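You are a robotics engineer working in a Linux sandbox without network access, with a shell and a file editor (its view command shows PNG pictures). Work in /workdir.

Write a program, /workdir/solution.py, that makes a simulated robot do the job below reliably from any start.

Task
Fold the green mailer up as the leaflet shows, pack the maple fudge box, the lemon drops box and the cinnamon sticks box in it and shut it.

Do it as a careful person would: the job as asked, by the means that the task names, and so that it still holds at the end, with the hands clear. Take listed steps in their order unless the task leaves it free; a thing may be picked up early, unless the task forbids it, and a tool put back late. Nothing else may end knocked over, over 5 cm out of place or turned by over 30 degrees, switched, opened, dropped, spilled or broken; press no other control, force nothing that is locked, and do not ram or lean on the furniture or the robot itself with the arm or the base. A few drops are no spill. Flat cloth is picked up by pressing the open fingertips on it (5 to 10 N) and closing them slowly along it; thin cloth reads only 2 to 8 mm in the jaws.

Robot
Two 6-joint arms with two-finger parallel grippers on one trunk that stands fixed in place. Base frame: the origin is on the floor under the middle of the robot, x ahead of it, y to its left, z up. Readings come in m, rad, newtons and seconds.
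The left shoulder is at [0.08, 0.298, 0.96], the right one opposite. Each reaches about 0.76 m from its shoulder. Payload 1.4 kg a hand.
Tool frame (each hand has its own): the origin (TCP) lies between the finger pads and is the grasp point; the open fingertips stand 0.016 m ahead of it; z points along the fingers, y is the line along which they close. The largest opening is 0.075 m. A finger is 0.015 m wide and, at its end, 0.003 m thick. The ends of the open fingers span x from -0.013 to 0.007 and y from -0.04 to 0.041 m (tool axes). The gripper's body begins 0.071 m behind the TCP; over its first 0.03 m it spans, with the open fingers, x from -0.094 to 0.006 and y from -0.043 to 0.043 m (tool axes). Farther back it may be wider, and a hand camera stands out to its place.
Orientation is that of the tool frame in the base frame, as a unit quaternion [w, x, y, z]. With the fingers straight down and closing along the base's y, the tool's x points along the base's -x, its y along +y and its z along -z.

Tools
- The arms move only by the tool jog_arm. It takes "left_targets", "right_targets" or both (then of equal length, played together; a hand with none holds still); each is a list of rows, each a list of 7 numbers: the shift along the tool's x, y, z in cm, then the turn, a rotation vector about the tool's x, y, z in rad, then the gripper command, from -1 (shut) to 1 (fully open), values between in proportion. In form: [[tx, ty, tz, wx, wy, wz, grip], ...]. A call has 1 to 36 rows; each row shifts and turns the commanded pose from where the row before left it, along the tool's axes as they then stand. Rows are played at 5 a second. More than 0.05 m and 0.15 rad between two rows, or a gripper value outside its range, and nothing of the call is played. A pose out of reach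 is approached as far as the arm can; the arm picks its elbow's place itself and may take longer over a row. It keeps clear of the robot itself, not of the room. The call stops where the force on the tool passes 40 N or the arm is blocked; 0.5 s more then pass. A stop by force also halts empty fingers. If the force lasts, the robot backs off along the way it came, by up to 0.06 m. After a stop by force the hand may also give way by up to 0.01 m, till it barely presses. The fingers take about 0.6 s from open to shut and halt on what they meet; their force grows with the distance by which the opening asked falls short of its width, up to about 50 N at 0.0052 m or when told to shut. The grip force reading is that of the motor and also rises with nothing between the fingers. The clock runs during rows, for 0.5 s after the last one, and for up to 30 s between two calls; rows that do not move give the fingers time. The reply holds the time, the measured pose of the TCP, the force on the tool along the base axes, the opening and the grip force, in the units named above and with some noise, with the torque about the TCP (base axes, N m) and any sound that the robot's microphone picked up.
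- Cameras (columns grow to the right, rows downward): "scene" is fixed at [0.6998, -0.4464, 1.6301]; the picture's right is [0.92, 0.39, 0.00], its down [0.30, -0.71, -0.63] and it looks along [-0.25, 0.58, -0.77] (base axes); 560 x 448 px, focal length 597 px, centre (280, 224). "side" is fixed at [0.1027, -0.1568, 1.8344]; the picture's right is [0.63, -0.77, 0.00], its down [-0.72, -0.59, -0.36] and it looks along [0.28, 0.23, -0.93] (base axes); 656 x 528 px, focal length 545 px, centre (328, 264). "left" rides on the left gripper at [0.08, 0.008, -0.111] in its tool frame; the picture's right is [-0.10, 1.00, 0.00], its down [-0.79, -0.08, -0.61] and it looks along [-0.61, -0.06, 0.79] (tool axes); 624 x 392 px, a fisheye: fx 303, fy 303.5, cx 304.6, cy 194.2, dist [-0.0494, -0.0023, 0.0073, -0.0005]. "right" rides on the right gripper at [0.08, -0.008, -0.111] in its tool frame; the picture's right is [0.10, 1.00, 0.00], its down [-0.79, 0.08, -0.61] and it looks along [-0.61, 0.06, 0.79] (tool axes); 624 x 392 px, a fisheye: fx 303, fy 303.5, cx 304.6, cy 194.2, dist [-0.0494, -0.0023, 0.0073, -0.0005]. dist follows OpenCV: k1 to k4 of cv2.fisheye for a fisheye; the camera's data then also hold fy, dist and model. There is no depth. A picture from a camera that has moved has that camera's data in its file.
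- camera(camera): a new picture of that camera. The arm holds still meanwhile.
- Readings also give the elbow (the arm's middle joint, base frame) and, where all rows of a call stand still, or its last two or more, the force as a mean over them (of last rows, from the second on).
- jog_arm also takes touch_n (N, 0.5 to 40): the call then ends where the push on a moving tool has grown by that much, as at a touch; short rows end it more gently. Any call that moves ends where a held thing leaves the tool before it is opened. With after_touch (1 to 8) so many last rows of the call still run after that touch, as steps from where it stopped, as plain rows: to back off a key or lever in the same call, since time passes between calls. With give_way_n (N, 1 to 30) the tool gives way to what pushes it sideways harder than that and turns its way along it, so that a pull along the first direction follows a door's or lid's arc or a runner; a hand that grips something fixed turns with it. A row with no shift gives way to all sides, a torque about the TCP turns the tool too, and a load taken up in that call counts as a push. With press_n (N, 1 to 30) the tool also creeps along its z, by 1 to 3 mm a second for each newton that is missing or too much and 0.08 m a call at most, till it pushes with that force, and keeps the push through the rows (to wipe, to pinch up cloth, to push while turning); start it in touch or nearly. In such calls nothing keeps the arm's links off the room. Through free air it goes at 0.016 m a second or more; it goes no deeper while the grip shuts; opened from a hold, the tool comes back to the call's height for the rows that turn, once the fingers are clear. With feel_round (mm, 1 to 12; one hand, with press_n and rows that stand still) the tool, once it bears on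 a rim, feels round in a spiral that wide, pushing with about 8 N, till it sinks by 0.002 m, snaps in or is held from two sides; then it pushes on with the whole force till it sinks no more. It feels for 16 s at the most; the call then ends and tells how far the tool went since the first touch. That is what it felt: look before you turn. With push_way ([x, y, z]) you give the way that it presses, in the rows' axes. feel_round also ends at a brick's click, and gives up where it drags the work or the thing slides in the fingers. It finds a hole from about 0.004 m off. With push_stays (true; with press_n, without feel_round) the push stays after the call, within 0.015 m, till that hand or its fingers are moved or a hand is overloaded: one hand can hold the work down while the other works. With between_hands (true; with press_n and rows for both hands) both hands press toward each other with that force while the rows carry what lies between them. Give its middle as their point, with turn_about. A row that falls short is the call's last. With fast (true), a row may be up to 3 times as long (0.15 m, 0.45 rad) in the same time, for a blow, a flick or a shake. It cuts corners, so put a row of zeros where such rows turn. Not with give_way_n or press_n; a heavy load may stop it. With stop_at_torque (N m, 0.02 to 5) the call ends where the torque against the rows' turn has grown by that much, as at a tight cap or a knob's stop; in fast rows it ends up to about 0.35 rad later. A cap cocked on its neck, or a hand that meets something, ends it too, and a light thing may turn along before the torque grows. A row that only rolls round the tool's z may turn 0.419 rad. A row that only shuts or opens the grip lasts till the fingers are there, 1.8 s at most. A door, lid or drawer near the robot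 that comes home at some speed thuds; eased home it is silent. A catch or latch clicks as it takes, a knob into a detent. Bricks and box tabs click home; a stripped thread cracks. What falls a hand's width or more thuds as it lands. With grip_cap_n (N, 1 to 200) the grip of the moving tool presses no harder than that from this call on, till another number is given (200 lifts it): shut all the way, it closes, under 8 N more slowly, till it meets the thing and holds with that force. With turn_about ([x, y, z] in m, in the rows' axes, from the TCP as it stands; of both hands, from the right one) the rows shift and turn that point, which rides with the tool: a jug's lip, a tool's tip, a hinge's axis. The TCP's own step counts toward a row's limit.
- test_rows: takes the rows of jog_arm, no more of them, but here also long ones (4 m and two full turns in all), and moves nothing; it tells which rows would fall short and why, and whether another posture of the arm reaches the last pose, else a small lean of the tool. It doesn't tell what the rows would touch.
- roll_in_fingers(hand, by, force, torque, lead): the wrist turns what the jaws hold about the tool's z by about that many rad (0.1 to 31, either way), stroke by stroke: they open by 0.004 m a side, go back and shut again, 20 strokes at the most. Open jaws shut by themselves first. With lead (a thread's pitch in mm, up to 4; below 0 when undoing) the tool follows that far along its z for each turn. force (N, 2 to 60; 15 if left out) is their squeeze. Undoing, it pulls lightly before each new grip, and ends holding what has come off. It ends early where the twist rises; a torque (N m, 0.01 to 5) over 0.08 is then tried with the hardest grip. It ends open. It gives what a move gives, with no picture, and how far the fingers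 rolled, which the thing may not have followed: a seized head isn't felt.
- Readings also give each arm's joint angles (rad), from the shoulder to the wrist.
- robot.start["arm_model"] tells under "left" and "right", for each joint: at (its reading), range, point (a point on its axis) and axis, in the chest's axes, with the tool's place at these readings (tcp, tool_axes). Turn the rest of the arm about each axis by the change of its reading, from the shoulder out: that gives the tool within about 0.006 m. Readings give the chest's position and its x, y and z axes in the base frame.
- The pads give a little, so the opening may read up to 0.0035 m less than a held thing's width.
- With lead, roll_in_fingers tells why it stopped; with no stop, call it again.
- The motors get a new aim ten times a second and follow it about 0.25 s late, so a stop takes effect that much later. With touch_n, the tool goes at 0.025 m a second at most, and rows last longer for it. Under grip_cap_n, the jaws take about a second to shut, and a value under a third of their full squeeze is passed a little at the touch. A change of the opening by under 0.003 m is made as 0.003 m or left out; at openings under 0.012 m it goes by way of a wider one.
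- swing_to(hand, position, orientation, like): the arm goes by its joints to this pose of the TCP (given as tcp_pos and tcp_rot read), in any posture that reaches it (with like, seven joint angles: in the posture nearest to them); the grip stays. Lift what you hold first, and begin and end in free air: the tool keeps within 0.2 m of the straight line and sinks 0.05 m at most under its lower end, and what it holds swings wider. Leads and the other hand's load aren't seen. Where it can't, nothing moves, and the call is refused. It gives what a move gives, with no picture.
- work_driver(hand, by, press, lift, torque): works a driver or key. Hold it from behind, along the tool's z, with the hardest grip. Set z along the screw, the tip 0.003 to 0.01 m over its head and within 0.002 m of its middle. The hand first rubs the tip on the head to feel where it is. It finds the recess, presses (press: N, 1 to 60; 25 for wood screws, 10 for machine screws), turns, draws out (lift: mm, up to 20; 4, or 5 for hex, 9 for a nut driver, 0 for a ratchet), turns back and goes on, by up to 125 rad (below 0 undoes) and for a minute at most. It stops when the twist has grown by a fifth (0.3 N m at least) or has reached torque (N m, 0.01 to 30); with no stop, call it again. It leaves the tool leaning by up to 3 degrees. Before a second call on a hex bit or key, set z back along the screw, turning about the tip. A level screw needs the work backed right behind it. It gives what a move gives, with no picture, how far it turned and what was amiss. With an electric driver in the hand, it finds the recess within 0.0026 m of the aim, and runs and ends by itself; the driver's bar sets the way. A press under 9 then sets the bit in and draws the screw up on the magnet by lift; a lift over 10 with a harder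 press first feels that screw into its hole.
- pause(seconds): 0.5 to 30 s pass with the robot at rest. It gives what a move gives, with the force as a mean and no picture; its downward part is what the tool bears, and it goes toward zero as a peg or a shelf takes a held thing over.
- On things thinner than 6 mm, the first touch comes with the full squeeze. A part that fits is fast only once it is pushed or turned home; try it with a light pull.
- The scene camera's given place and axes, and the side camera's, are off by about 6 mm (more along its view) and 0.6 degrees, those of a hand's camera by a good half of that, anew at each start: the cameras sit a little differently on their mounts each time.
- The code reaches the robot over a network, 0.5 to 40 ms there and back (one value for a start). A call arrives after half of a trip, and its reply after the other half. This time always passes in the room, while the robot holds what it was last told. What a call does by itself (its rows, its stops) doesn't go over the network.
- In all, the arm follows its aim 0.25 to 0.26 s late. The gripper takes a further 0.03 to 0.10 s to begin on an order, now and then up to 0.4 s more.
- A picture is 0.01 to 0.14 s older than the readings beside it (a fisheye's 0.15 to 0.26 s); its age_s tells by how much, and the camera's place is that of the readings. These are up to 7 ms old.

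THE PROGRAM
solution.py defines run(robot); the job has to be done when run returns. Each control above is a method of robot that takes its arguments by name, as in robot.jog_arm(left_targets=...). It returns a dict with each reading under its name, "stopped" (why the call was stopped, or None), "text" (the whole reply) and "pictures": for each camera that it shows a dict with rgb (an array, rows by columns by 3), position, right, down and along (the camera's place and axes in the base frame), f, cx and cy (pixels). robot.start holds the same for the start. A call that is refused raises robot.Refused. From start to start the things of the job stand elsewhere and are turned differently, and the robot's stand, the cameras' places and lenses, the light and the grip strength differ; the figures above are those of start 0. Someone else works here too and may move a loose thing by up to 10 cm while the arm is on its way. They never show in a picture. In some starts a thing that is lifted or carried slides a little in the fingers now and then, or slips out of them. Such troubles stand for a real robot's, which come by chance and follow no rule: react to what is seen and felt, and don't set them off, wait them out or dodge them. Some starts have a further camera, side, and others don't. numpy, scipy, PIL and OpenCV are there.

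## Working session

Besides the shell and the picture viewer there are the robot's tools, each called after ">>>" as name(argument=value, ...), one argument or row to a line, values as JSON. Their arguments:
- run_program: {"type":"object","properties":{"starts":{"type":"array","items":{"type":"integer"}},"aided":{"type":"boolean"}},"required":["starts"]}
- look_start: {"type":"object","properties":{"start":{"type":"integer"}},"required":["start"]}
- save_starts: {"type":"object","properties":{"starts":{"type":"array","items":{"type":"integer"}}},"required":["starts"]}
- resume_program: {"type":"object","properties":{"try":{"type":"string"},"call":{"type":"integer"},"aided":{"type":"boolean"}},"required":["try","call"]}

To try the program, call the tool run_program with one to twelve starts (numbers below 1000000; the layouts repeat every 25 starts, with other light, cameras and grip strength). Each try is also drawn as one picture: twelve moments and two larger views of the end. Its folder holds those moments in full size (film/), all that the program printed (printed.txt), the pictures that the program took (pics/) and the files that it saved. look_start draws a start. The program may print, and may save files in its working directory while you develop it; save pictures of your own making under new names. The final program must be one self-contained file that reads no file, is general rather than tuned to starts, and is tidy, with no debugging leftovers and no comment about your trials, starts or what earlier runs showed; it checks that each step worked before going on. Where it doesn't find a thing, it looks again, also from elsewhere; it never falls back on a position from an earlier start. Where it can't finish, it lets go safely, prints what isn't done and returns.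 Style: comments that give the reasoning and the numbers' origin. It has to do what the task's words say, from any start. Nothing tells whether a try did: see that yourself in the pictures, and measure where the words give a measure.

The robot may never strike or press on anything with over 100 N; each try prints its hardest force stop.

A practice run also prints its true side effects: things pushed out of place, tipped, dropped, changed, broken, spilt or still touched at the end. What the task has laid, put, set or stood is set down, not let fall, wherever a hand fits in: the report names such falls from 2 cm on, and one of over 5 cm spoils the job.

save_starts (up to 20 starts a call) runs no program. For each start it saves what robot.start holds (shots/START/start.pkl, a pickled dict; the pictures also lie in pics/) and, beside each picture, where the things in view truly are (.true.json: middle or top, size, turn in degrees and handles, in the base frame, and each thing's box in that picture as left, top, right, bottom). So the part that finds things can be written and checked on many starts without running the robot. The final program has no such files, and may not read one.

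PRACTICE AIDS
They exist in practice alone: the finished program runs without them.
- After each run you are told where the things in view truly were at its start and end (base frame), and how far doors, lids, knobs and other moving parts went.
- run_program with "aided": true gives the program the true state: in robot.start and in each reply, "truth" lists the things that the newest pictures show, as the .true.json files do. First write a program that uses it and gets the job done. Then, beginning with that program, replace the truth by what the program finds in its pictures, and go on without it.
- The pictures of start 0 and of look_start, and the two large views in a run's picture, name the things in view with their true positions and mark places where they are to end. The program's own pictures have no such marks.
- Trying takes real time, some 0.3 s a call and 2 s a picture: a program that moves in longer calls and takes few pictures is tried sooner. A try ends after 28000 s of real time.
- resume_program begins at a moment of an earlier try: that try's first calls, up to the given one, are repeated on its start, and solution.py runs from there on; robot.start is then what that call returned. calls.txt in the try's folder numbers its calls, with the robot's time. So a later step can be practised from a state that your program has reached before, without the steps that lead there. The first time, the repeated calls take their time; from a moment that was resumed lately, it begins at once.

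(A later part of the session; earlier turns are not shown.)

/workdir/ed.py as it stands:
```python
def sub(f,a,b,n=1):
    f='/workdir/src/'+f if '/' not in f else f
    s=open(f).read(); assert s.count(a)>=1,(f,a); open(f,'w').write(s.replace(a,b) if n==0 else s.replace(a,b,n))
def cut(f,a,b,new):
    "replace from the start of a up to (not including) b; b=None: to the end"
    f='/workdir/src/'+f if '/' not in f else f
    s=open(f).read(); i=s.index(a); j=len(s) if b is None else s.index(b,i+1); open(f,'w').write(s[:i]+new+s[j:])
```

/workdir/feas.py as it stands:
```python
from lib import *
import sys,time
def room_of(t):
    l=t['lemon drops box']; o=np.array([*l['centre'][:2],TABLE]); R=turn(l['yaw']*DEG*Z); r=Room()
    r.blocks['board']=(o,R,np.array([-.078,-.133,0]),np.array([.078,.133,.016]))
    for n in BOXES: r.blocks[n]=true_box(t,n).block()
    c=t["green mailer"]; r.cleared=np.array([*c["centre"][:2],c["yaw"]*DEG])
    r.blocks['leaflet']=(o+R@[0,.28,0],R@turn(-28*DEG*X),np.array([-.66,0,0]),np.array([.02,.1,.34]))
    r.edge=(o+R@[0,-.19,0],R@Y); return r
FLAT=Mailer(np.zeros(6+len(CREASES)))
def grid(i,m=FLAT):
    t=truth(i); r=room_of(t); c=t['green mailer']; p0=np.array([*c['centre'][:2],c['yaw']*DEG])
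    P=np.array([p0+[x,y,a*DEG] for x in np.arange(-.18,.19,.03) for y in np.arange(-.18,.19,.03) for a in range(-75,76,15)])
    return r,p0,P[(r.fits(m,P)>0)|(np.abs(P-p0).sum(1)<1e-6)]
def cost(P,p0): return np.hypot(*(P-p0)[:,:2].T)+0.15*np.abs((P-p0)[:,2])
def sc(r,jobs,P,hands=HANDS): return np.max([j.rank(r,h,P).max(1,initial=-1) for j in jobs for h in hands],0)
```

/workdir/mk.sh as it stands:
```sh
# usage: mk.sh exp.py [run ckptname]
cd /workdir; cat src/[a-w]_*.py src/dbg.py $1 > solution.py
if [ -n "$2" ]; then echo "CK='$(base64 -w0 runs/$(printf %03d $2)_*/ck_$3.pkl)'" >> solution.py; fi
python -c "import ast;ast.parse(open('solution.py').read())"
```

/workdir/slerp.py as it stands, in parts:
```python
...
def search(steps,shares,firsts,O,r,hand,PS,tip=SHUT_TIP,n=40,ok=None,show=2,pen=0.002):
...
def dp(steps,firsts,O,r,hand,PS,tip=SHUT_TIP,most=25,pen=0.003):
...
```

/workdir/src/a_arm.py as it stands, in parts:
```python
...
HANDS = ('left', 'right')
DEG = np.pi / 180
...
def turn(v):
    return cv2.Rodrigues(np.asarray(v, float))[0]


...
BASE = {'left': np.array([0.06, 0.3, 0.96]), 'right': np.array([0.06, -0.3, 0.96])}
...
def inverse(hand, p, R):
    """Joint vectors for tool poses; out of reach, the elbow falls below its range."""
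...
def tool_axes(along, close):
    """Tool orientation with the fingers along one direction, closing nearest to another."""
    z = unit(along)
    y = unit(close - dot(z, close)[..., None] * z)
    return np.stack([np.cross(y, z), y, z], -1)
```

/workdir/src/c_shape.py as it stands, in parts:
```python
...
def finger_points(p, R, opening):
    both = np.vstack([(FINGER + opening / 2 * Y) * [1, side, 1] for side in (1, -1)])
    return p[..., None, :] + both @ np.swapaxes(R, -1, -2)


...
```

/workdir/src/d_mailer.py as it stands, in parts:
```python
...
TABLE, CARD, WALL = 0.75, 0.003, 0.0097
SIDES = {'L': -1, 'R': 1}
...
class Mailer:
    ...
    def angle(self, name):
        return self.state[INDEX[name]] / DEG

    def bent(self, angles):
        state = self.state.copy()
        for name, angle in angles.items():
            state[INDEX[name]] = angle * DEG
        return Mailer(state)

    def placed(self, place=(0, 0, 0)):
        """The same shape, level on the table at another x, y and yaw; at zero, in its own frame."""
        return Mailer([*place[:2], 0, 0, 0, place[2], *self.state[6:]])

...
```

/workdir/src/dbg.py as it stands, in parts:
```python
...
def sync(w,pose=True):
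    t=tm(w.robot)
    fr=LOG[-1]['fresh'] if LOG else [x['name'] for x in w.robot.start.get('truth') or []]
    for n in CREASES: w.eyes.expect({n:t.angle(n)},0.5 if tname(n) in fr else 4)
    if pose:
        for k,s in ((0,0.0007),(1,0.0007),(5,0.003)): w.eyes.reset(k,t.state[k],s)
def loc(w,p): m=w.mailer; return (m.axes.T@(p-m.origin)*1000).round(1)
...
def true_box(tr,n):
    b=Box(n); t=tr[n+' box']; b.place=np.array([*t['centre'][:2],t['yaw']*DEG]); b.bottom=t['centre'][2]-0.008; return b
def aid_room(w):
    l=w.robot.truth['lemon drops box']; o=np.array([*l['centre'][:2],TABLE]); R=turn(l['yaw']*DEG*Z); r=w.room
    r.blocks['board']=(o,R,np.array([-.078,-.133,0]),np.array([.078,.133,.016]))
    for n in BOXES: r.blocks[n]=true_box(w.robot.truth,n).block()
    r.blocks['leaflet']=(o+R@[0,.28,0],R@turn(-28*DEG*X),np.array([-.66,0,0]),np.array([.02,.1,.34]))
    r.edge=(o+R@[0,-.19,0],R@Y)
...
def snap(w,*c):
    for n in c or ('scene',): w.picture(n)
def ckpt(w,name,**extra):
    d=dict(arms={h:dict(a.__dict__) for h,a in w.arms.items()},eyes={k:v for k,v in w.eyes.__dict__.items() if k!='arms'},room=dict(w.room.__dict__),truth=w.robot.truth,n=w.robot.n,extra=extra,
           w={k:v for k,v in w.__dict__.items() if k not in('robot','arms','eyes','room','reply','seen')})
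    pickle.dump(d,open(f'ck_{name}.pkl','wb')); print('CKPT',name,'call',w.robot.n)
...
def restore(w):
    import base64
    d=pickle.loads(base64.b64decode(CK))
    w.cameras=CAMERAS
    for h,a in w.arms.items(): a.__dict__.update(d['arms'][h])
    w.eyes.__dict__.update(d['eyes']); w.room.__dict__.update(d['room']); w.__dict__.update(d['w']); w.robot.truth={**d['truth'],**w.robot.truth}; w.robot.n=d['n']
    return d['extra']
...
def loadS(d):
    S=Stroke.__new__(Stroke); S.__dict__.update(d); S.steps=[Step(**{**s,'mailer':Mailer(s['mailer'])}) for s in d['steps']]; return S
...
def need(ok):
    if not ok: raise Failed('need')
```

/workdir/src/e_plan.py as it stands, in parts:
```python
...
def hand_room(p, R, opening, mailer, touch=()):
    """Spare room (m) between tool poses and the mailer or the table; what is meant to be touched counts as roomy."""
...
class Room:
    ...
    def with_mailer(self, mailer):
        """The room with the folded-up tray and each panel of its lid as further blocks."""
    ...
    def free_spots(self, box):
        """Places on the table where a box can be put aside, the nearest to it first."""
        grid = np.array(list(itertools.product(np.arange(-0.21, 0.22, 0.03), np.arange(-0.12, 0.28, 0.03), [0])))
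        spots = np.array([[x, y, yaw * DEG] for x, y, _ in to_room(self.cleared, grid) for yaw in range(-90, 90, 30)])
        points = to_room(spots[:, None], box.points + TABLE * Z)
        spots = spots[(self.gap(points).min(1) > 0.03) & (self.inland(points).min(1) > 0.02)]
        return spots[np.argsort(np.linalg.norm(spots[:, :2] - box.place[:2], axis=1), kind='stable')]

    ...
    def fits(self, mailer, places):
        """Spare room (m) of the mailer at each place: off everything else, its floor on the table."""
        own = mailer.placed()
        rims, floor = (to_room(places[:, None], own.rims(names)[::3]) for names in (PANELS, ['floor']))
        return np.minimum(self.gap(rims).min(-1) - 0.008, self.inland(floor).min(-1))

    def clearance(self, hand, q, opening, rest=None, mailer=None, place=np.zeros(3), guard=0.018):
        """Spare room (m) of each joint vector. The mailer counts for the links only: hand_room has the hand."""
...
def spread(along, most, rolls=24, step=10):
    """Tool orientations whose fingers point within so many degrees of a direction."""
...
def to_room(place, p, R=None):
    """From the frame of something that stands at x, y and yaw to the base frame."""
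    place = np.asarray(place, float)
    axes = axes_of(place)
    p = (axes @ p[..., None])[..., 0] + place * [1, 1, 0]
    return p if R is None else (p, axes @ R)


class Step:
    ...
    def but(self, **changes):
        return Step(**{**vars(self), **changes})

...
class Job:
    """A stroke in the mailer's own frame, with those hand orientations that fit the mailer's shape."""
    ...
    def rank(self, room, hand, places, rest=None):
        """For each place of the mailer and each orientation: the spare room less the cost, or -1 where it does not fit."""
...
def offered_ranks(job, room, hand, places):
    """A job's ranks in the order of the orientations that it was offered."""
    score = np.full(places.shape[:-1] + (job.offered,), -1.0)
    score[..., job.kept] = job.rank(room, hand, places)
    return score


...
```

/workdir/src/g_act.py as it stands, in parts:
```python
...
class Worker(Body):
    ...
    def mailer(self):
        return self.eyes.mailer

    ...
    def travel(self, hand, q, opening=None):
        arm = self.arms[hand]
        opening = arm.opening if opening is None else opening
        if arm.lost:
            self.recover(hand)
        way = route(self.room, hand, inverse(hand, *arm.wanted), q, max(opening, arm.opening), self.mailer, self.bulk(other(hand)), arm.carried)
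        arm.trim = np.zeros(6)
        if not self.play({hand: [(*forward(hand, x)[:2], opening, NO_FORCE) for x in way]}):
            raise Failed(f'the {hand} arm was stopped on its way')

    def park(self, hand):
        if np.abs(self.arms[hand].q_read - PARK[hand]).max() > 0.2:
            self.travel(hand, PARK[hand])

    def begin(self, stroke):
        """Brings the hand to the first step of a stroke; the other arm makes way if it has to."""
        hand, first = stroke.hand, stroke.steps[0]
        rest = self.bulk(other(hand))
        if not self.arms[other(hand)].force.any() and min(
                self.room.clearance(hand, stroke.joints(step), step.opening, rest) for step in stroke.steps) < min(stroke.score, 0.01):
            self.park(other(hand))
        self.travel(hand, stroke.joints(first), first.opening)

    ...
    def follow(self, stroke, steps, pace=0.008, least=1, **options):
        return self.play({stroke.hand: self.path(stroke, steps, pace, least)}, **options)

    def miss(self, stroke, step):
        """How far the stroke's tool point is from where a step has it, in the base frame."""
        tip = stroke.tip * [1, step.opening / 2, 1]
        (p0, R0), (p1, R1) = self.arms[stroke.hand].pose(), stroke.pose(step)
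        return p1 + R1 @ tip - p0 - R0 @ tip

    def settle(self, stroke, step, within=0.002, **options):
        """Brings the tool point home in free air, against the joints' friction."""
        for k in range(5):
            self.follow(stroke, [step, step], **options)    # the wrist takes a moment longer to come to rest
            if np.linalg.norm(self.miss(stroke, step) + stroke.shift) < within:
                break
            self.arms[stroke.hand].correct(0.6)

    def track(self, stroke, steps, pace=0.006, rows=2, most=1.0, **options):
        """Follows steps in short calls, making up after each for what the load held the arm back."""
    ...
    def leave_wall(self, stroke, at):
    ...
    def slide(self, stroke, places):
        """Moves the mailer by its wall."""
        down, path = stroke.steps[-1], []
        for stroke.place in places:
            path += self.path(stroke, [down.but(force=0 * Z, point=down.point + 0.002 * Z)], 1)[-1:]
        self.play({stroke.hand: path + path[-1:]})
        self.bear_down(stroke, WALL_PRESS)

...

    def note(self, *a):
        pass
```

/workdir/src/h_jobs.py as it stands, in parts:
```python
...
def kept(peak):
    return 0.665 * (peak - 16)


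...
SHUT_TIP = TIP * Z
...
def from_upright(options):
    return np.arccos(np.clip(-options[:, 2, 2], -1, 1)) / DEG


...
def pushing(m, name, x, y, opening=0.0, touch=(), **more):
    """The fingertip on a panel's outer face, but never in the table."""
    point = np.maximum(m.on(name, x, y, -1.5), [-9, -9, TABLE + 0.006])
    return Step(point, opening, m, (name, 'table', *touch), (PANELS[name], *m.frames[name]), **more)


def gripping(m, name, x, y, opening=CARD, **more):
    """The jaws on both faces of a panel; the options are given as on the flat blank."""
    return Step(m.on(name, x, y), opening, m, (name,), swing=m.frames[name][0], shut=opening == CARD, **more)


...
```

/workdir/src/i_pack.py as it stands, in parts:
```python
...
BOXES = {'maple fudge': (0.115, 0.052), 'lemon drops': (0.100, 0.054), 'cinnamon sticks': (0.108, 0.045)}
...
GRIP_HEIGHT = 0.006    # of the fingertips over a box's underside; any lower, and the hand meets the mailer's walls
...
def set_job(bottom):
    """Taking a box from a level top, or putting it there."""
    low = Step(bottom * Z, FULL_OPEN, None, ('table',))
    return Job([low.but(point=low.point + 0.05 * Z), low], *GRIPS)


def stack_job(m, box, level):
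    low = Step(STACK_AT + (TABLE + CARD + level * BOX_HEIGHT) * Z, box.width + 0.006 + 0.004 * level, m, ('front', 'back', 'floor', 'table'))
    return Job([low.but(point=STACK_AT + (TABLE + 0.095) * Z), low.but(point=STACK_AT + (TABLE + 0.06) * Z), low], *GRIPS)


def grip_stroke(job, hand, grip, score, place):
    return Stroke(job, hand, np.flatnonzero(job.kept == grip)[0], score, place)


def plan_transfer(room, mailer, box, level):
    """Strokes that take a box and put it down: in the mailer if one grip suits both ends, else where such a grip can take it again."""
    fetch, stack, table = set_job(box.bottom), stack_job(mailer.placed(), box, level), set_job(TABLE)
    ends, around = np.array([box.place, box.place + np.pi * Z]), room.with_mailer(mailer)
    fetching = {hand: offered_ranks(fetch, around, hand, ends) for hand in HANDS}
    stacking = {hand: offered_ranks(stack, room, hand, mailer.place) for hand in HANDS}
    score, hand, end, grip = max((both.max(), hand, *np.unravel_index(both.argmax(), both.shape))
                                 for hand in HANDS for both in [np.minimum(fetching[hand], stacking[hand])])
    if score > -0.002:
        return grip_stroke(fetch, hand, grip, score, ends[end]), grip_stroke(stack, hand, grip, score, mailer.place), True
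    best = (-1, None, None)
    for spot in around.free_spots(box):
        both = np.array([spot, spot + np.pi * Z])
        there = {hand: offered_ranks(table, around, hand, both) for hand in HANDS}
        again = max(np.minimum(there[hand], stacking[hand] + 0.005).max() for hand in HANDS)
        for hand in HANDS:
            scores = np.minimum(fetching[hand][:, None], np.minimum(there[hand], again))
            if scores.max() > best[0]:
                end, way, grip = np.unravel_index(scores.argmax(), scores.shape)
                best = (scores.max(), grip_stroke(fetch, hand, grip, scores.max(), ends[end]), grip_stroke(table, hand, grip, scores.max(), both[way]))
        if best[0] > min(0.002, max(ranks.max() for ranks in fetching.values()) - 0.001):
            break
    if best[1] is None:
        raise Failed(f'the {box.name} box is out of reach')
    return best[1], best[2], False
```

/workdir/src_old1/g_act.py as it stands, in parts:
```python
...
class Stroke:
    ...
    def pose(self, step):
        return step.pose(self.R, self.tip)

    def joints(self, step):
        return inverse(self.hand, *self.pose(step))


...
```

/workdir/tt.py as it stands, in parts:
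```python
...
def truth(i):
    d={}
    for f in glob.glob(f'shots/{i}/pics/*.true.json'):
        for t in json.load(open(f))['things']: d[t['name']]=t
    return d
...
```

```bash
cd /workdir; python - <<'EOF'
from ed import *
cut('i_pack.py',"    if score > -0.002:",None,'''    if score > -0.002:
        return grip_stroke(fetch, hand, grip, score, ends[end]), grip_stroke(stack, hand, grip, score, mailer.place), True
    enough = min(0.001, max(ranks.max() for ranks in fetching.values()) - 0.002)
    if enough < -1 or max(ranks.max() for ranks in stacking.values()) < 0:
        return None
    for spot in around.free_spots(box):
        if min(np.linalg.norm(spot[:2] - base[:2]) for base in BASE.values()) > 0.5:    # the reach of an upright hand
            continue
        both = np.array([spot, spot + np.pi * Z])
        there = {hand: offered_ranks(table, around, hand, both) for hand in HANDS}
        if max(np.minimum(there[hand], stacking[hand]).max() for hand in HANDS) < 0:
            continue
        for hand in HANDS:
            scores = np.minimum(fetching[hand][:, None], there[hand])
            if scores.max() > enough:
                end, way, grip = np.unravel_index(scores.argmax(), scores.shape)
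                return grip_stroke(fetch, hand, grip, scores.max(), ends[end]), grip_stroke(table, hand, grip, scores.max(), both[way]), False
''')
sub('g_act.py',"        self.travel(hand, stroke.joints(first), first.opening)","        self.travel(hand, stroke.joints(first), 0.0 if first.shut else first.opening)")
sub('g_act.py',"q, max(opening, arm.opening), self.mailer","q, max(opening, arm.width), self.mailer")
sub('g_act.py',"    def note(self, *a):",'''    def lift_box(self, stroke, box):
        """Gives whether the box is in the jaws."""
        above, low = stroke.steps
        arm = self.arms[stroke.hand]
        self.begin(stroke)
        self.settle(stroke, low.but(point=low.point + 0.02 * Z))
        self.note('hover', stroke, low)
        self.follow(stroke, [low.but(point=low.point - (GRIP_HEIGHT + 0.003) * Z, force=-2 * Z)], 0.004)
        self.note('touch', stroke, low)
        stroke.shift = (finger_points(*arm.pose(), arm.width)[:, 2].min() - box.bottom) * Z
        self.settle(stroke, low)
        self.note('low', stroke, low)
        self.follow(stroke, [low.but(shut=True)], least=6, grip_cap_n=20)
        self.note('shut', stroke, low)
        self.follow(stroke, [above.but(shut=True)], 0.012)
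        self.note('up', stroke, above)
        arm.carried = (box.points @ stroke.R + stroke.tip)
        return abs(arm.width - box.width) < 0.006

    def set_box(self, stroke, box):
        *above, low = (step.but(shut=True) for step in stroke.steps)
        arm, free = self.arms[stroke.hand], stroke.steps
        stroke.steps = [*above, low]
        self.begin(stroke)
        self.settle(stroke, above[0])
        self.note('over', stroke, above[0])
        self.track(stroke, [*above[1:], low.but(point=low.point + 0.006 * Z)], 0.01, 3)
        self.note('near', stroke, low)
        self.follow(stroke, [low.but(point=low.point - 0.004 * Z, force=-2 * Z)], 0.004, 3)
        self.note('down', stroke, low)
        stroke.shift, arm.trim, arm.carried = -self.miss(stroke, low), np.zeros(6), None
        self.follow(stroke, [low], least=2)
        self.follow(stroke, [free[-1]], least=4)
        self.note('open', stroke, low)
        self.follow(stroke, free[-2::-1], 0.012)
        self.note('up', stroke, free[0])

    def note(self, *a):''')
EOF
cat > src/e29.py <<'EOF'
def boxes(w):
    for n in BOXES:
        t=w.robot.truth[n+' box']; print('   ',n[:3],loc(w,np.array(t['centre'])),'yaw',round(t['yaw']-w.mailer.yaw/DEG),'tilt',t['tilt'],end='')
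    print()
def main(w):
    ex=restore(w); H=loadS(ex['H']); aid_room(w); w.room.cleared=np.array([.401,.186,-44*DEG])
    w.slide(H,np.linspace(H.place,[.33,.31,-80*DEG],8)); w.leave_wall(H,H.steps[-1]); w.park('left'); snap(w); sync(w); print(w.mailer.place)
    for lv,n in enumerate(BOXES):
        for k in range(2):
            b=true_box(w.robot.truth,n); w.room.blocks.pop(n,None); plan=plan_transfer(w.room,w.mailer,b,lv); need(plan); A,B,done=plan
            print(n,A.hand,from_upright(A.R[None]).round(),A.R.T@Z,(-A.R@A.tip*1000).round(),round(A.score*1000,1),B.place,done)
            need(w.lift_box(A,b)); boxes(w); w.set_box(B,b); boxes(w); w.park(A.hand); snap(w); boxes(w)
            if done: break
    ckpt(w,'packed')
EOF
cat > t2.py <<'EOF'
from feas import *
TRAYM=FLAT.bent({'front':88,'back':88,'lid':-38,**{f'{p} {s}':90 for p in('front ear','back ear','outer','top','inner') for s in 'LR'}})
t=truth(8); r=room_of(t); m=TRAYM.placed((.33,.31,-80*DEG))
for lv,n in enumerate(BOXES):
    b=true_box(t,n); r.blocks.pop(n); p=plan_transfer(r,m,b,lv); print(n,p and (p[0].hand,from_upright(p[0].R[None]),p[0].score,p[1].place,p[2]))
EOF
python t2.py; sh mk.sh src/e29.py 50 tray
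```

```text
maple fudge ('left', array([50]), np.float64(0.0016109226959698359), array([0.4464, 0.01706, -1.571]), False)
lemon drops ('left', array([40]), np.float64(-0.0006025494611177681), array([0.33, 0.31, -1.396]), True)
cinnamon sticks None
```

```bash
cd /workdir; cat > t2.py <<'EOF'
from feas import *
TRAYM=FLAT.bent({'front':88,'back':88,'lid':-38,**{f'{p} {s}':90 for p in('front ear','back ear','outer','top','inner') for s in 'LR'}})
for i in map(int,sys.argv[1:]):
    t=truth(i); r=room_of(t); n='cinnamon sticks'; b=true_box(t,n)
    for k in BOXES: r.blocks.pop(k)
    J=set_job(b.bottom); ends=np.array([b.place,b.place+np.pi*Z]); print(i,b.place,[offered_ranks(J,r,h,ends).max() for h in HANDS]); S=stack_job(TRAYM,b,2)
    for yaw in (-110,-80,-50):
        print('yaw',yaw)
        for x in (.26,.30,.34,.38,.42):
            row=''
            for y in np.arange(0,.5,.05):
                P=np.array([x,y,yaw*DEG]); m=TRAYM.placed(P)
                if r.fits(m,P[None])[0]<0: row+='    .'; continue
                f=offered_ranks(J,r.with_mailer(m),'left',ends); s=offered_ranks(S,r,'left',P); v=np.minimum(f,s).max()
                row+=f'{v*1000:5.0f}' if v>-1 else '    f' if f.max()==-1 else '    s'
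            print(x,row)
EOF
python t2.py 8 7
```

```text
8 [0.706 0.027 -0.7854] [np.float64(0.0026000000000000194), np.float64(-1.0)]
yaw -110
0.26     .    .    .    .    .    f    f   -2    2   -1
0.3     .    .    .    .    f    f    f   -0    2    2
0.34     .    .    .    .    f    f    f    2    2    2
0.38     .    .    .    f    f    f    f    2    2    2
0.42     .    .    f    f    f    f    f    2    2    .
yaw -80
0.26     .    .    .    .    .    f    s    s   -3    2
0.3     .    .    .    .    f   -2    s    s    0    2
0.34     .    .    .    f    f    2   -1    s    2    2
0.38     .    .    .    f    f    2    2    s    2    2
0.42     .    .    f    f    f    2    2    s    2    .
yaw -50
0.26     .    .    .    .    .    .    .    .    s    s
0.3     .    .    .    s    s    2    2    2    2    s
0.34     .    .    f    2    2    2    2    2    2    2
0.38     .    .    f    2    2    2    2    2    2    2
0.42     .    f    f    f    f    2    2    2    2    2
7 [0.706 0.097 -0.7854] [np.float64(0.0038000000000000195), np.float64(-1.0)]
yaw -110
0.26     .    .    .    .    .    .    .    1    2    3
0.3     .    .    .    .    .    .   -1    1    3    3
0.34     .    .    .    .    .    f    f   -4    3    3
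0.38     .    .    .    .    f    f    f    f    3    3
0.42     .    .    .    f    f    f    f    f    3    3
yaw -80
0.26     .    .    .    .    .    .    s    s    3    3
0.3     .    .    .    .    .    .   -0    s    3    3
0.34     .    .    .    .    .    f    3    s    3    3
0.38     .    .    .    .    f    f    3   -5    3    3
0.42     .    .    .    f    f    f    3    3    3    3
yaw -50
0.26     .    .    .    .    .    .    .    .   -1    s
0.3     .    .    .    .    .    3    3    3    3    3
0.34     .    .    .    .    3    3    3    3    3    3
0.38     .    .    .    f    3    3    3    3    3    3
0.42     .    .    f    f    f   -2    3    3    3    3
```

```bash
cd /workdir; sed -i 's/\[.33,.31,-80\*DEG\],8/[.36,.27,-54*DEG],10/' src/e29.py; sed -i 's/    w.slide(H,np.linspace/    print(joint_room(inverse("left",*to_room(np.array([.36,.27,-54*DEG]),*H.steps[-1].pose(H.R,H.tip))))); w.slide(H,np.linspace/' src/e29.py; sh mk.sh src/e29.py 50 tray
```

```text
(no output)
```

>>> resume_program(
  try="050_start8",
  call=543,
  aided=true,
)

```text
start 8: the program ran to its end; ended at 914 s after 105 calls; force stops 1, the hardest at 40 N; side effects: none; picture: runs/051_start8/film.png
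truly, at the start (base frame, m): green mailer middle [0.401, 0.186, 0.751], turned -44.0 degrees; maple fudge box middle [0.581, -0.098, 0.774], turned -45.0 degrees; green mailer inside top [0.404, 0.189, 0.753], turned -44.0 degrees; lemon drops box middle [0.643, -0.035, 0.774], turned -45.0 degrees; cinnamon sticks box middle [0.706, 0.027, 0.774], turned -45.0 degrees; green mailer left outer wall middle [0.308, 0.275, 0.751], turned to -0.0 degrees (shut 90.0, open 0.0); green mailer left front ear middle [0.255, 0.2, 0.751], turned to -0.0 degrees (shut 90.0, open 0.0); green mailer left wall top middle [0.279, 0.302, 0.751], turned to 0.0 degrees (shut 90.0, open 0.0); green mailer left inner wall middle [0.252, 0.328, 0.751], turned to 0.0 degrees (shut 90.0, open 0.0); green mailer left back ear middle [0.38, 0.331, 0.751], turned to 0.0 degrees (shut 90.0, open 0.0); green mailer front wall middle [0.338, 0.12, 0.751], turned to 0.0 degrees (shut 90.0, open 0.0); green mailer back wall middle [0.465, 0.253, 0.751], turned to -0.0 degrees (shut 90.0, open 0.0); green mailer right front ear middle [0.422, 0.041, 0.751], turned to -0.0 degrees (shut 90.0, open 0.0); green mailer left lid wing middle [0.448, 0.393, 0.751], turned to 0.0 degrees (shut 90.0, open 0.0); green mailer right outer wall middle [0.495, 0.097, 0.751], turned to -0.0 degrees (shut 90.0, open 0.0); green mailer lid middle [0.527, 0.318, 0.751], turned to -0.0 degrees (shut 90.0, open 0.0)
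truly, at the end (base frame, m): green mailer middle [0.358, 0.268, 0.751], turned -53.0 degrees; maple fudge box middle [0.358, 0.268, 0.761], turned -53.0 degrees; green mailer inside top [0.362, 0.27, 0.753], turned -53.0 degrees; lemon drops box middle [0.359, 0.265, 0.777], turned -52.0 degrees; cinnamon sticks box middle [0.361, 0.27, 0.793], turned -54.0 degrees; green mailer left lid wing middle [0.366, 0.41, 0.865], turned to 1.1 degrees (shut 90.0, open 0.0); green mailer left wall top middle [0.304, 0.34, 0.823], turned to 78.7 degrees (shut 90.0, open 0.0); green mailer tuck flap middle [0.475, 0.357, 0.932], turned to 0.2 degrees (shut 90.0, open 0.0); green mailer left outer wall middle [0.302, 0.342, 0.787], turned to 89.7 degrees (shut 90.0, open 0.0); green mailer left inner wall middle [0.306, 0.337, 0.789], turned to 100.6 degrees (shut 90.0, open 0.0); green mailer left front ear middle [0.279, 0.32, 0.786], turned to 89.5 degrees (shut 90.0, open 0.0); green mailer lid middle [0.432, 0.324, 0.865], turned to -38.1 degrees (shut 90.0, open 0.0); green mailer back wall middle [0.404, 0.303, 0.787], turned to 89.0 degrees (shut 90.0, open 0.0); green mailer front wall middle [0.313, 0.233, 0.787], turned to 89.5 degrees (shut 90.0, open 0.0); green mailer right lid wing middle [0.499, 0.239, 0.863], turned to -5.0 degrees (shut 90.0, open 0.0); green mailer right wall top middle [0.413, 0.196, 0.823], turned to 80.0 degrees (shut 90.0, open 0.0)
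truly, parts that move: green mailer left outer wall turns from 90 (shut) to 0 (open) degrees: -0 at the start, -0 to 90.3 on the way, 89.7 at the end; green mailer left front ear turns from 90 (shut) to 0 (open) degrees: -0 at the start, -0 to 89.9 on the way, 89.5 at the end; green mailer left wall top turns from 90 (shut) to 0 (open) degrees: 0 at the start, 0 to 79.9 on the way, 78.7 at the end; green mailer left inner wall turns from 90 (shut) to 0 (open) degrees: 0 at the start, 0 to 101 on the way, 100.6 at the end; green mailer left back ear turns from 90 (shut) to 0 (open) degrees: 0 at the start, 0 to 90 on the way, 89.5 at the end; green mailer front wall turns from 90 (shut) to 0 (open) degrees: 0 at the start, 0 to 90.4 on the way, 89.5 at the end; green mailer back wall turns from 90 (shut) to 0 (open) degrees: -0 at the start, -0 to 89.4 on the way, 89 at the end; green mailer right front ear turns from 90 (shut) to 0 (open) degrees: -0 at the start, -36.9 to 158.4 on the way, 89.5 at the end
 0    cin [400.6 133.5 24] yaw 8 tilt 0
586 over: off [0 0 -1] w 51.6 F [4 5 -2] 
590 near: off [-1 0 6] w 51.6 F [0 0 1] Ft [-2 -3 0] 
591 down: off [0 1 1] w 51.6 F [0 0 8] Ft [-2 -3 1] 
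593 open: off [0 2 4] w 57.8 F [1 -1 -2] 
594 up: off [0 3 2] w 57.8 F [-1 0 -3] 
    map [0.2 -1.4 11] yaw -1 tilt 0    lem [413.6 45.4 24] yaw 8 tilt 0    cin [400.6 133.5 24] yaw 8 tilt 0
    map [0.2 -1.4 11] yaw -1 tilt 0    lem [413.6 45.4 24] yaw 8 tilt 0    cin [400.6 133.5 24] yaw 8 tilt 0
lemon drops left [40] [-0.6428 0 -0.766] [-32 0 22] -1.6 [0.36 0.269 -0.9321] True
602 hover: off [-3 1 16] w 74.8 F [-13 -5 1] Ft [78 28 8] 
603 touch: off [-1 -1 -2] w 74.8 F [2 2 7] Ft [69 25 4] 
606 low: off [-1 0 3] w 74.8 F [7 2 -2] Ft [8 4 0] 
607 shut: off [-2 -1 3] w 52.9 F [9 3 0] Ft [8 3 0] 
608 up: off [-3 -1 -1] w 52.9 F [-9 -2 0] Ft [18 7 2] 
    map [0.2 -1.4 11] yaw -1 tilt 0    lem [412.8 46 72] yaw 8 tilt 1    cin [400.6 133.5 24] yaw 8 tilt 0
614 over: off [0 0 -1] w 52.9 F [1 2 -2] 
617 near: off [1 -2 7] w 52.9 F [0 1 3] 
618 down: off [-4 -2 -6] w 52.9 F [-1 0 5] 
620 open: off [-5 -1 -5] w 63.5 F [1 1 1]  moved [0 -2 1]
621 up: off [-4 1 -5] w 63.7 F [1 -1 -3]  moved [0 -2 1]
    map [-0.4 -2.2 11] yaw 0 tilt 0    lem [2 -4 27] yaw 1 tilt 0    cin [400.6 133.5 24] yaw 8 tilt 0
    map [-0.4 -2.2 11] yaw 0 tilt 0    lem [2 -4 27] yaw 1 tilt 0    cin [400.6 133.5 24] yaw 8 tilt 0
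cinnamon sticks left [55] [-0.8192 0 -0.5736] [-12 0 20] 0.9 [0.36 0.269 -0.9321] True
629 hover: off [-2 1 18] w 74.8 F [-1 -2 -1] Ft [80 44 3]  moved [0 -2 1]
630 touch: off [2 0 0] w 74.8 F [-8 -3 6] Ft [80 44 -1]  moved [0 -2 1]
635 low: off [-2 0 3] w 74.8 F [3 1 -2] Ft [-83 -44 0]  moved [0 -2 1]
636 shut: off [-1 3 3] w 44.6 F [1 -1 -1] Ft [-76 -41 0]  moved [0 -2 1]
637 up: off [-7 0 -14] w 44.0 F [-1 0 -3] Ft [-89 -48 -7]  moved [0 -2 1]
    map [-0.4 -2.2 11] yaw 0 tilt 0    lem [2 -4 27] yaw 1 tilt 0    cin [393.8 131.1 54] yaw 7 tilt 3
640 over: off [-1 -1 0] w 44.0 F [-2 1 2]  moved [0 -2 1]
642 near: off [-3 -2 3] w 44.0 F [0 1 1] Ft [0 2 -4]  moved [0 -2 1]
643 down: off [-4 1 -5] w 44.0 F [0 -2 7] Ft [0 1 -5]  moved [0 -2 1]
645 open: off [-4 3 -5] w 59.1 F [2 -3 1]  moved [0 -2 1]
646 up: off [-4 3 -3] w 59.1 F [2 -1 -3]  moved [0 -2 1]
    map [-0.4 -2.2 11] yaw 0 tilt 0    lem [2.6 -3.2 27] yaw 1 tilt 0    cin [-0.2 1.4 43] yaw -1 tilt 0
    map [-0.4 -2.2 11] yaw 0 tilt 0    lem [2.6 -3.2 27] yaw 1 tilt 0    cin [-0.2 1.4 43] yaw -1 tilt 0
CKPT packed call 648
```

```bash
cd /workdir; head -22 runs/051_start8/printed.txt | cut -c1-170; ls runs/051_start8/pics
```

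```text
0.5788795283705048
[0.36 0.269 -0.9321]
maple fudge left [45] [-0.7071 0 -0.7071] [0 0 22] 4.2 [0.4464 0.01706 -1.571] False
556 hover: off [1 4 24] w 75.1 F [2 0 -4] Ft [24 4 4] front=90 back=89 lid=-38 feL~90 beL~90 outerL~90 topL~79 innerL~101 feR=90 beR=90 wingR=-5 outerR=90 topR=80 innerR=
557 touch: off [-2 0 0] w 75.1 F [-1 0 3] Ft [23 4 2] 
560 low: off [-1 0 6] w 75.1 F [3 0 -1] Ft [-21 -4 0] 
561 shut: off [0 0 6] w 51.6 F [-3 0 0] Ft [-22 -4 -1] 
562 up: off [-7 -2 -7] w 51.6 F [-1 0 -4] Ft [-24 -4 -3] 
    map [418 -42.6 58] yaw 8 tilt 2    lem [413.6 45.4 24] yaw 8 tilt 0    cin [400.6 133.5 24] yaw 8 tilt 0
566 over: off [-1 0 -1] w 51.6 F [2 7 -2] Ft [-2 -7 2] 
568 near: off [0 -2 8] w 51.6 F [0 0 2] 
569 down: off [0 -2 1] w 51.6 F [-2 -3 7] 
571 open: off [1 0 2] w 74.5 F [1 3 -2] 
572 up: off [1 0 1] w 74.5 F [0 0 -4] 
    map [255 -81 8] yaw -36 tilt 0    lem [413.6 45.4 24] yaw 8 tilt 0    cin [400.6 133.5 24] yaw 8 tilt 0
    map [255 -81 8] yaw -36 tilt 0    lem [413.6 45.4 24] yaw 8 tilt 0    cin [400.6 133.5 24] yaw 8 tilt 0
maple fudge left [5] [-0.08716 0 -0.9962] [0 0 22] 4.3 [0.36 0.269 -0.9321] True
578 hover: off [-1 0 20] w 74.5 F [-2 -2 2] 
579 touch: off [-2 -2 -3] w 74.5 F [-3 -3 8] 
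582 low: off [0 1 4] w 74.5 F [-2 -1 -3] Ft [4 5 1] 
583 shut: off [1 2 7] w 51.6 F [2 2 0] Ft [4 5 1] 
584 up: off [0 0 -2] w 51.6 F [0 0 -4] Ft [5 6 2] 
602_scene.json
602_scene.png
609_scene.json
609_scene.png
634_scene.json
634_scene.png
656_scene.json
656_scene.png
684_scene.json
684_scene.png
710_scene.json
710_scene.png
```

```bash
cd /workdir; cat slerp.py; cat sheet.py
```

```text
from feas import *
def score(step,O,tips,r,hand,PS,first=False):
    p,R=step.pose(O,tips); s=np.minimum(hand_room(p,R,step.opening,step.mailer,step.touch),0.02)
    if first: s=s-0.7*np.linalg.norm(p+(R@(tips*[1,step.opening/2,1])[...,None])[...,0]-step.point,axis=1)
    for P in PS:
        k=np.flatnonzero(s>-0.004)
        if len(k): s[k]=np.minimum(s[k],r.clearance(hand,inverse(hand,*to_room(P,p[k],R[k])),step.opening,None,step.mailer,P,0.022))
    return s
def search(steps,shares,firsts,O,r,hand,PS,tip=SHUT_TIP,n=40,ok=None,show=2,pen=0.002):
    T=np.broadcast_to(tip,(len(O),3))
    a=np.min([score(s,O,T,r,hand,PS,f) for s,u,f in zip(steps,shares,firsts) if u==0],0)
    b=np.min([score(s,O,T,r,hand,PS,f) for s,u,f in zip(steps,shares,firsts) if u==1],0)
    if ok is not None: b[~ok]=-1
    B=np.argsort(-b)[:n]; pairs=[]
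    for j in B:
        d=Rotation.from_matrix(O@O[j].T).magnitude(); v=np.minimum(a,b[j])-pen*d-1*(d>1.7)
        pairs+=[(i,j) for i in np.argsort(-v)[:8]]
    I,J=np.array(pairs).T; W=Rotation.from_matrix(O[I]@np.swapaxes(O[J],1,2)).as_rotvec()
    S=np.array([score(s,Rotation.from_rotvec(W*(1-u)).as_matrix()@O[J],np.broadcast_to(tip,(len(J),3)),r,hand,PS,f) for s,u,f in zip(steps,shares,firsts)])
    print('  ends',round(a.max()*1000,1),round(b.max()*1000,1))
    for k in np.argsort(-(S.min(0)-pen*np.linalg.norm(W,axis=1)))[:show]:
        print('  ',(S[:,k]*1000).round(0),'start z',O[I[k]][:,2].round(2),'x',O[I[k]][:,0].round(2),'end z',O[J[k]][:,2].round(2),'x',O[J[k]][:,0].round(2),round(np.linalg.norm(W[k])/DEG))
PS=[np.array([x,y,-90*DEG]) for x,y in ((.35,.22),(.38,.22))]
def contact(step,R,tip,bias=0.1):
    "height (m) above the table at which the finger bears on the panel"
    p,R=step.pose(R,tip); panel,axes,origin=step.against; best=np.full(len(p),-9.0); h=np.zeros(len(p))
    for side in (1,-1) if step.opening<0.01 else (tip[...,1,None,None],):
        pts=p[...,None,:]+(FINGER_EDGES+step.opening/2*Y)*(X+side*Y+Z)@np.swapaxes(R,-1,-2); f=(pts-origin)@axes
        v=np.where(panel.outside(f)<0.001,f[...,2]+bias*(pts[...,2]-TABLE),-9); k=v.argmax(1); n=np.arange(len(p))
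        h=np.where(v[n,k]>best,pts[n,k,2]-TABLE,h); best=np.maximum(best,v[n,k])
    return np.where(best<-1,0.06,h)
def score(step,O,tips,r,hand,PS,first=False):
    p,R=step.pose(O,tips); s=np.minimum(hand_room(p,R,step.opening,step.mailer,step.touch),0.02)
    if first: s=np.minimum(s,0.012-0.5*(contact(step,O,tips)-first))
    for P in PS:
        k=np.flatnonzero(s>-0.004)
        if len(k): s[k]=np.minimum(s[k],r.clearance(hand,inverse(hand,*to_room(P,p[k],R[k])),step.opening,None,step.mailer,P,0.022))
    return s
def dp(steps,firsts,O,r,hand,PS,tip=SHUT_TIP,most=25,pen=0.003):
    "best orientation per step, at most `most` degrees apart"
    T=np.broadcast_to(tip,(len(O),3)); S=[np.minimum(score(s,O,T,r,hand,PS,f),0.011) for s,f in zip(steps,firsts)]
    Q=Rotation.from_matrix(O).as_quat().astype(np.float32); back=[]; idx=[np.flatnonzero(s>-0.004) for s in S]
    print('  per step',[round(s.max()*1000) for s in S])
    if min(map(len,idx))==0: return
    c=lambda s:(0.011-s)**2/0.004
    tot=c(S[0][idx[0]])
    for i in range(1,len(S)):
        d=2*np.arccos(np.clip(np.abs(Q[idx[i]]@Q[idx[i-1]].T),0,1)); t=tot+pen*(d+d*d*2)+1.0*(d>most*DEG)
        back.append(t.argmin(1)); tot=t.min(1)+c(S[i][idx[i]])
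    k=tot.argmin(); path=[k]; print('  cost',round(tot[k]*1000,1))
    for b in back[::-1]: path.append(b[path[-1]])
    out=[]
    for i,k in enumerate(path[::-1]):
        j=idx[i][k]; out.append(O[j]); print('   ',round(S[i][j]*1000),'z',O[j][:,2].round(2),'x',O[j][:,0].round(2))
    return out
import pickle,sys,numpy as np,cv2,glob
def load(n): return pickle.load(open(glob.glob(f'runs/{int(n):03d}_*/log.pkl')[0],'rb'))
def sheet(ims,cols,out,w=624,h=392):
    ims=[cv2.resize(i,(w,h),interpolation=cv2.INTER_AREA) if i.shape[:2]!=(h,w) else i for i in ims]
    ims+=[np.zeros_like(ims[0])]*(-len(ims)%cols)
    cv2.imwrite(out,np.vstack([np.hstack(ims[r:r+cols]) for r in range(0,len(ims),cols)])[...,::-1])
if __name__=='__main__':
    L=[l for l in load(sys.argv[1]) if l['pic'] is not None]; print([(k,l['kw']['camera']) for k,l in enumerate(L)])
    idx=list(map(int,sys.argv[2:])) or range(len(L))
    sheet([cv2.putText(L[i]['pic']['rgb'].copy(),f"{i}:{L[i]['n']}",(4,20),0,0.6,(255,255,0),2) for i in idx],3 if len(idx)>4 else 2,'v/s.png')
```

View /workdir/runs/051_start8/pics/710_scene.png

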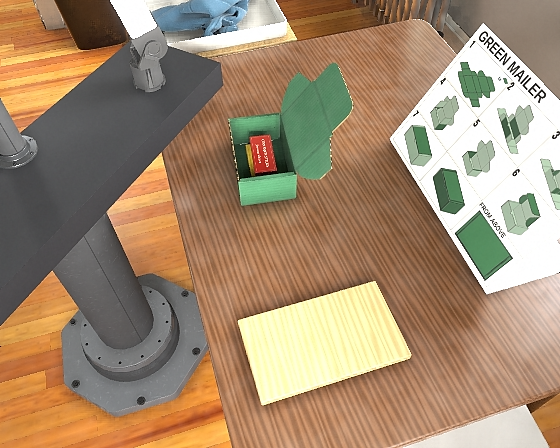

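```bash
cd /workdir; cat >> feas.py <<'EOF'
TRAYM=FLAT.bent({'front':89,'back':89,'lid':-38,**{f'{p} {s}':a for p,a in(('front ear',89.5),('back ear',89.5),('outer',90),('top',79),('inner',101)) for s in 'LR'}})
EOF
cat > t2.py <<'EOF'
from slerp import *
r=room_of(truth(8)); [r.blocks.pop(n) for n in BOXES]
O=spread(-Z,90,24,12)
def score(step,O,tips,r,hand,PS,first=False):
    p,R=step.pose(O,tips); s=np.minimum(hand_room(p,R,step.opening,step.mailer,step.touch),0.02)
    if first: s=s-first*np.linalg.norm(p+(R@(tips*[1,step.opening/2,1])[...,None])[...,0]-step.point,axis=1)
    for P in PS:
        k=np.flatnonzero(s>-0.004)
        if len(k): s[k]=np.minimum(s[k],r.clearance(hand,inverse(hand,*to_room(P,p[k],R[k])),step.opening,None,step.mailer,P,0.022))
    return s
import slerp; slerp.score=score
PS=[np.array([.345,.19,-80*DEG]),np.array([.36,.2,-85*DEG])]
for sd,hand in (('L','left'),('R','right')):
    s=SIDES[sd]; n='wing '+sd; print(sd)
    K=[(-20,-38),(0,-36),(30,-25),(60,-25),(90,-32),(115,-38),(145,-48)]
    steps=[pushing(TRAYM.bent({n:a,'lid':l}),n,s*124,193) for a,l in K]
    out=dp(steps,[0.3]*3+[0.5]*4,O,r,hand,PS,most=30)
    if out:
        for st,R in zip(steps,out): p,_=st.pose(R,SHUT_TIP); print('     mirrored z',(R[:,2]*[s,1,1]).round(2),'x',(R[:,0]*[s,1,1]).round(2),'standoff',round(np.linalg.norm(p+R@SHUT_TIP-st.point)*1000))
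EOF
python t2.py
```

```text
L
  per step [9, 9, 11, 11, 11, 11, 11]
  cost 3.0
    9 z [0.13 -0.16 -0.98] x [0.98 -0.1 0.15]
    9 z [0.13 -0.16 -0.98] x [0.98 -0.1 0.15]
    10 z [0.13 -0.16 -0.98] x [0.98 -0.1 0.15]
    9 z [0.13 -0.16 -0.98] x [0.98 -0.1 0.15]
    11 z [0.13 -0.16 -0.98] x [0.98 -0.1 0.15]
    11 z [0.13 -0.16 -0.98] x [0.98 -0.1 0.15]
    11 z [0.13 -0.16 -0.98] x [0.98 -0.1 0.15]
     mirrored z [-0.13 -0.16 -0.98] x [-0.98 -0.1 0.15] standoff 22
     mirrored z [-0.13 -0.16 -0.98] x [-0.98 -0.1 0.15] standoff 19
     mirrored z [-0.13 -0.16 -0.98] x [-0.98 -0.1 0.15] standoff 13
     mirrored z [-0.13 -0.16 -0.98] x [-0.98 -0.1 0.15] standoff 9
     mirrored z [-0.13 -0.16 -0.98] x [-0.98 -0.1 0.15] standoff 6
     mirrored z [-0.13 -0.16 -0.98] x [-0.98 -0.1 0.15] standoff 6
     mirrored z [-0.13 -0.16 -0.98] x [-0.98 -0.1 0.15] standoff 4
R
  per step [9, 11, 11, 11, 11, 11, 11]
  cost 2.4
    8 z [-0.98 -0.15 -0.1] x [0.18 -0.69 -0.7]
    10 z [-0.98 -0.15 -0.1] x [0.18 -0.69 -0.7]
    11 z [-0.98 -0.15 -0.1] x [0.18 -0.69 -0.7]
    11 z [-0.98 -0.15 -0.1] x [0.18 -0.69 -0.7]
    11 z [-0.98 -0.15 -0.1] x [0.18 -0.69 -0.7]
    11 z [-0.98 -0.15 -0.1] x [0.18 -0.69 -0.7]
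    11 z [-0.98 -0.15 -0.1] x [0.18 -0.69 -0.7]
     mirrored z [-0.98 -0.15 -0.1] x [0.18 -0.69 -0.7] standoff 23
     mirrored z [-0.98 -0.15 -0.1] x [0.18 -0.69 -0.7] standoff 9
     mirrored z [-0.98 -0.15 -0.1] x [0.18 -0.69 -0.7] standoff 3
     mirrored z [-0.98 -0.15 -0.1] x [0.18 -0.69 -0.7] standoff 1
     mirrored z [-0.98 -0.15 -0.1] x [0.18 -0.69 -0.7] standoff 1
     mirrored z [-0.98 -0.15 -0.1] x [0.18 -0.69 -0.7] standoff 2
     mirrored z [-0.98 -0.15 -0.1] x [0.18 -0.69 -0.7] standoff 2
```

```bash
cd /workdir; cat > t2.py <<'EOF'
from feas import *
def tuck_try(m,peak,l1,al,r=45):
    now=m.angle('lid'); s=np.sign(al) or 1
    x=s*np.interp(abs(al),[0,30,60,90],[0,45,60,63]); y=237+np.interp(abs(al),[0,60,90],[50,45,35])
    at=lambda a,l,o=CARD:gripping(m.bent({'tuck':a,'lid':l}),'tuck',x,y,o)
    start=at(0,now,0.06); arc=[at(a,np.interp(a,[0,peak],[now,l1])) for a in np.linspace(0,peak,6)]
    end=at(kept(peak),l1,0.06)
    O=np.array([tool_axes(turn(-al*DEG*Z)@(-Y),w*Z) for w in (1,-1)])
    return Job([start.but(back=0.04,touch=()),start,*arc,end,end.but(back=0.04)],O,0*Z)
for i,Ps in ((8,[(.345,.19,-80),(.36,.27,-54),(.33,.3,-90),(.36,.12,-60)]),(4,[(.39,0,-80),(.39,0,-50),(.36,-.1,-90)])):
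  r=room_of(truth(i)); [r.blocks.pop(n) for n in BOXES]
  for P in Ps:
    P=np.array([*P[:2],P[2]*DEG])
    for wing in (0,80):
      for l0,l1 in ((-38,-38),(-10,-10),(-10,-38),(-38,0)):
        m=TRAYM.bent({'wing L':wing,'wing R':wing,'lid':l0}); out=''
        for al in range(-90,91,15):
            J=tuck_try(m,120,l1,al)
            for h in HANDS:
                v=J.rank(r,h,P).max(initial=-1)
                if v>0: out+=f' {h[0]}{al}:{v*1000:.0f}'
        print(i,P.round(2),wing,l0,l1,out)
EOF
python t2.py
```

```text
8 [0.34 0.19 -1.4] 0 -38 -38  r90:3
8 [0.34 0.19 -1.4] 0 -10 -10  r90:3
8 [0.34 0.19 -1.4] 0 -10 -38  r75:9 r90:3
8 [0.34 0.19 -1.4] 0 -38 0 
8 [0.34 0.19 -1.4] 80 -38 -38 
8 [0.34 0.19 -1.4] 80 -10 -10 
8 [0.34 0.19 -1.4] 80 -10 -38 
8 [0.34 0.19 -1.4] 80 -38 0 
8 [0.36 0.27 -0.94] 0 -38 -38 
8 [0.36 0.27 -0.94] 0 -10 -10 
8 [0.36 0.27 -0.94] 0 -10 -38 
8 [0.36 0.27 -0.94] 0 -38 0 
8 [0.36 0.27 -0.94] 80 -38 -38 
8 [0.36 0.27 -0.94] 80 -10 -10 
8 [0.36 0.27 -0.94] 80 -10 -38 
8 [0.36 0.27 -0.94] 80 -38 0 
8 [0.33 0.3 -1.57] 0 -38 -38  r90:3
8 [0.33 0.3 -1.57] 0 -10 -10  r75:2 r90:3
8 [0.33 0.3 -1.57] 0 -10 -38  r75:9 r90:3
8 [0.33 0.3 -1.57] 0 -38 0 
8 [0.33 0.3 -1.57] 80 -38 -38 
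8 [0.33 0.3 -1.57] 80 -10 -10 
8 [0.33 0.3 -1.57] 80 -10 -38 
8 [0.33 0.3 -1.57] 80 -38 0 
8 [0.36 0.12 -1.05] 0 -38 -38 
8 [0.36 0.12 -1.05] 0 -10 -10 
8 [0.36 0.12 -1.05] 0 -10 -38  l-30:1
8 [0.36 0.12 -1.05] 0 -38 0 
8 [0.36 0.12 -1.05] 80 -38 -38 
8 [0.36 0.12 -1.05] 80 -10 -10 
8 [0.36 0.12 -1.05] 80 -10 -38  l-30:1
8 [0.36 0.12 -1.05] 80 -38 0 
4 [0.39 0 -1.4] 0 -38 -38  l-90:1 l-75:1
4 [0.39 0 -1.4] 0 -10 -10 
4 [0.39 0 -1.4] 0 -10 -38  l-90:1 l-75:1 l-60:2 l-45:11
4 [0.39 0 -1.4] 0 -38 0 
4 [0.39 0 -1.4] 80 -38 -38 
4 [0.39 0 -1.4] 80 -10 -10 
4 [0.39 0 -1.4] 80 -10 -38 
4 [0.39 0 -1.4] 80 -38 0 
4 [0.39 0 -0.87] 0 -38 -38  l-45:12
4 [0.39 0 -0.87] 0 -10 -10 
4 [0.39 0 -0.87] 0 -10 -38  l-45:12 l-30:12
4 [0.39 0 -0.87] 0 -38 0 
4 [0.39 0 -0.87] 80 -38 -38 
4 [0.39 0 -0.87] 80 -10 -10 
4 [0.39 0 -0.87] 80 -10 -38  l-30:12
4 [0.39 0 -0.87] 80 -38 0 
4 [0.36 -0.1 -1.57] 0 -38 -38  l-90:3 l-75:9
4 [0.36 -0.1 -1.57] 0 -10 -10 
4 [0.36 -0.1 -1.57] 0 -10 -38  l-90:3 l-75:9 l-60:12 l-45:12
4 [0.36 -0.1 -1.57] 0 -38 0 
4 [0.36 -0.1 -1.57] 80 -38 -38 
4 [0.36 -0.1 -1.57] 80 -10 -10 
4 [0.36 -0.1 -1.57] 80 -10 -38 
4 [0.36 -0.1 -1.57] 80 -38 0 
```

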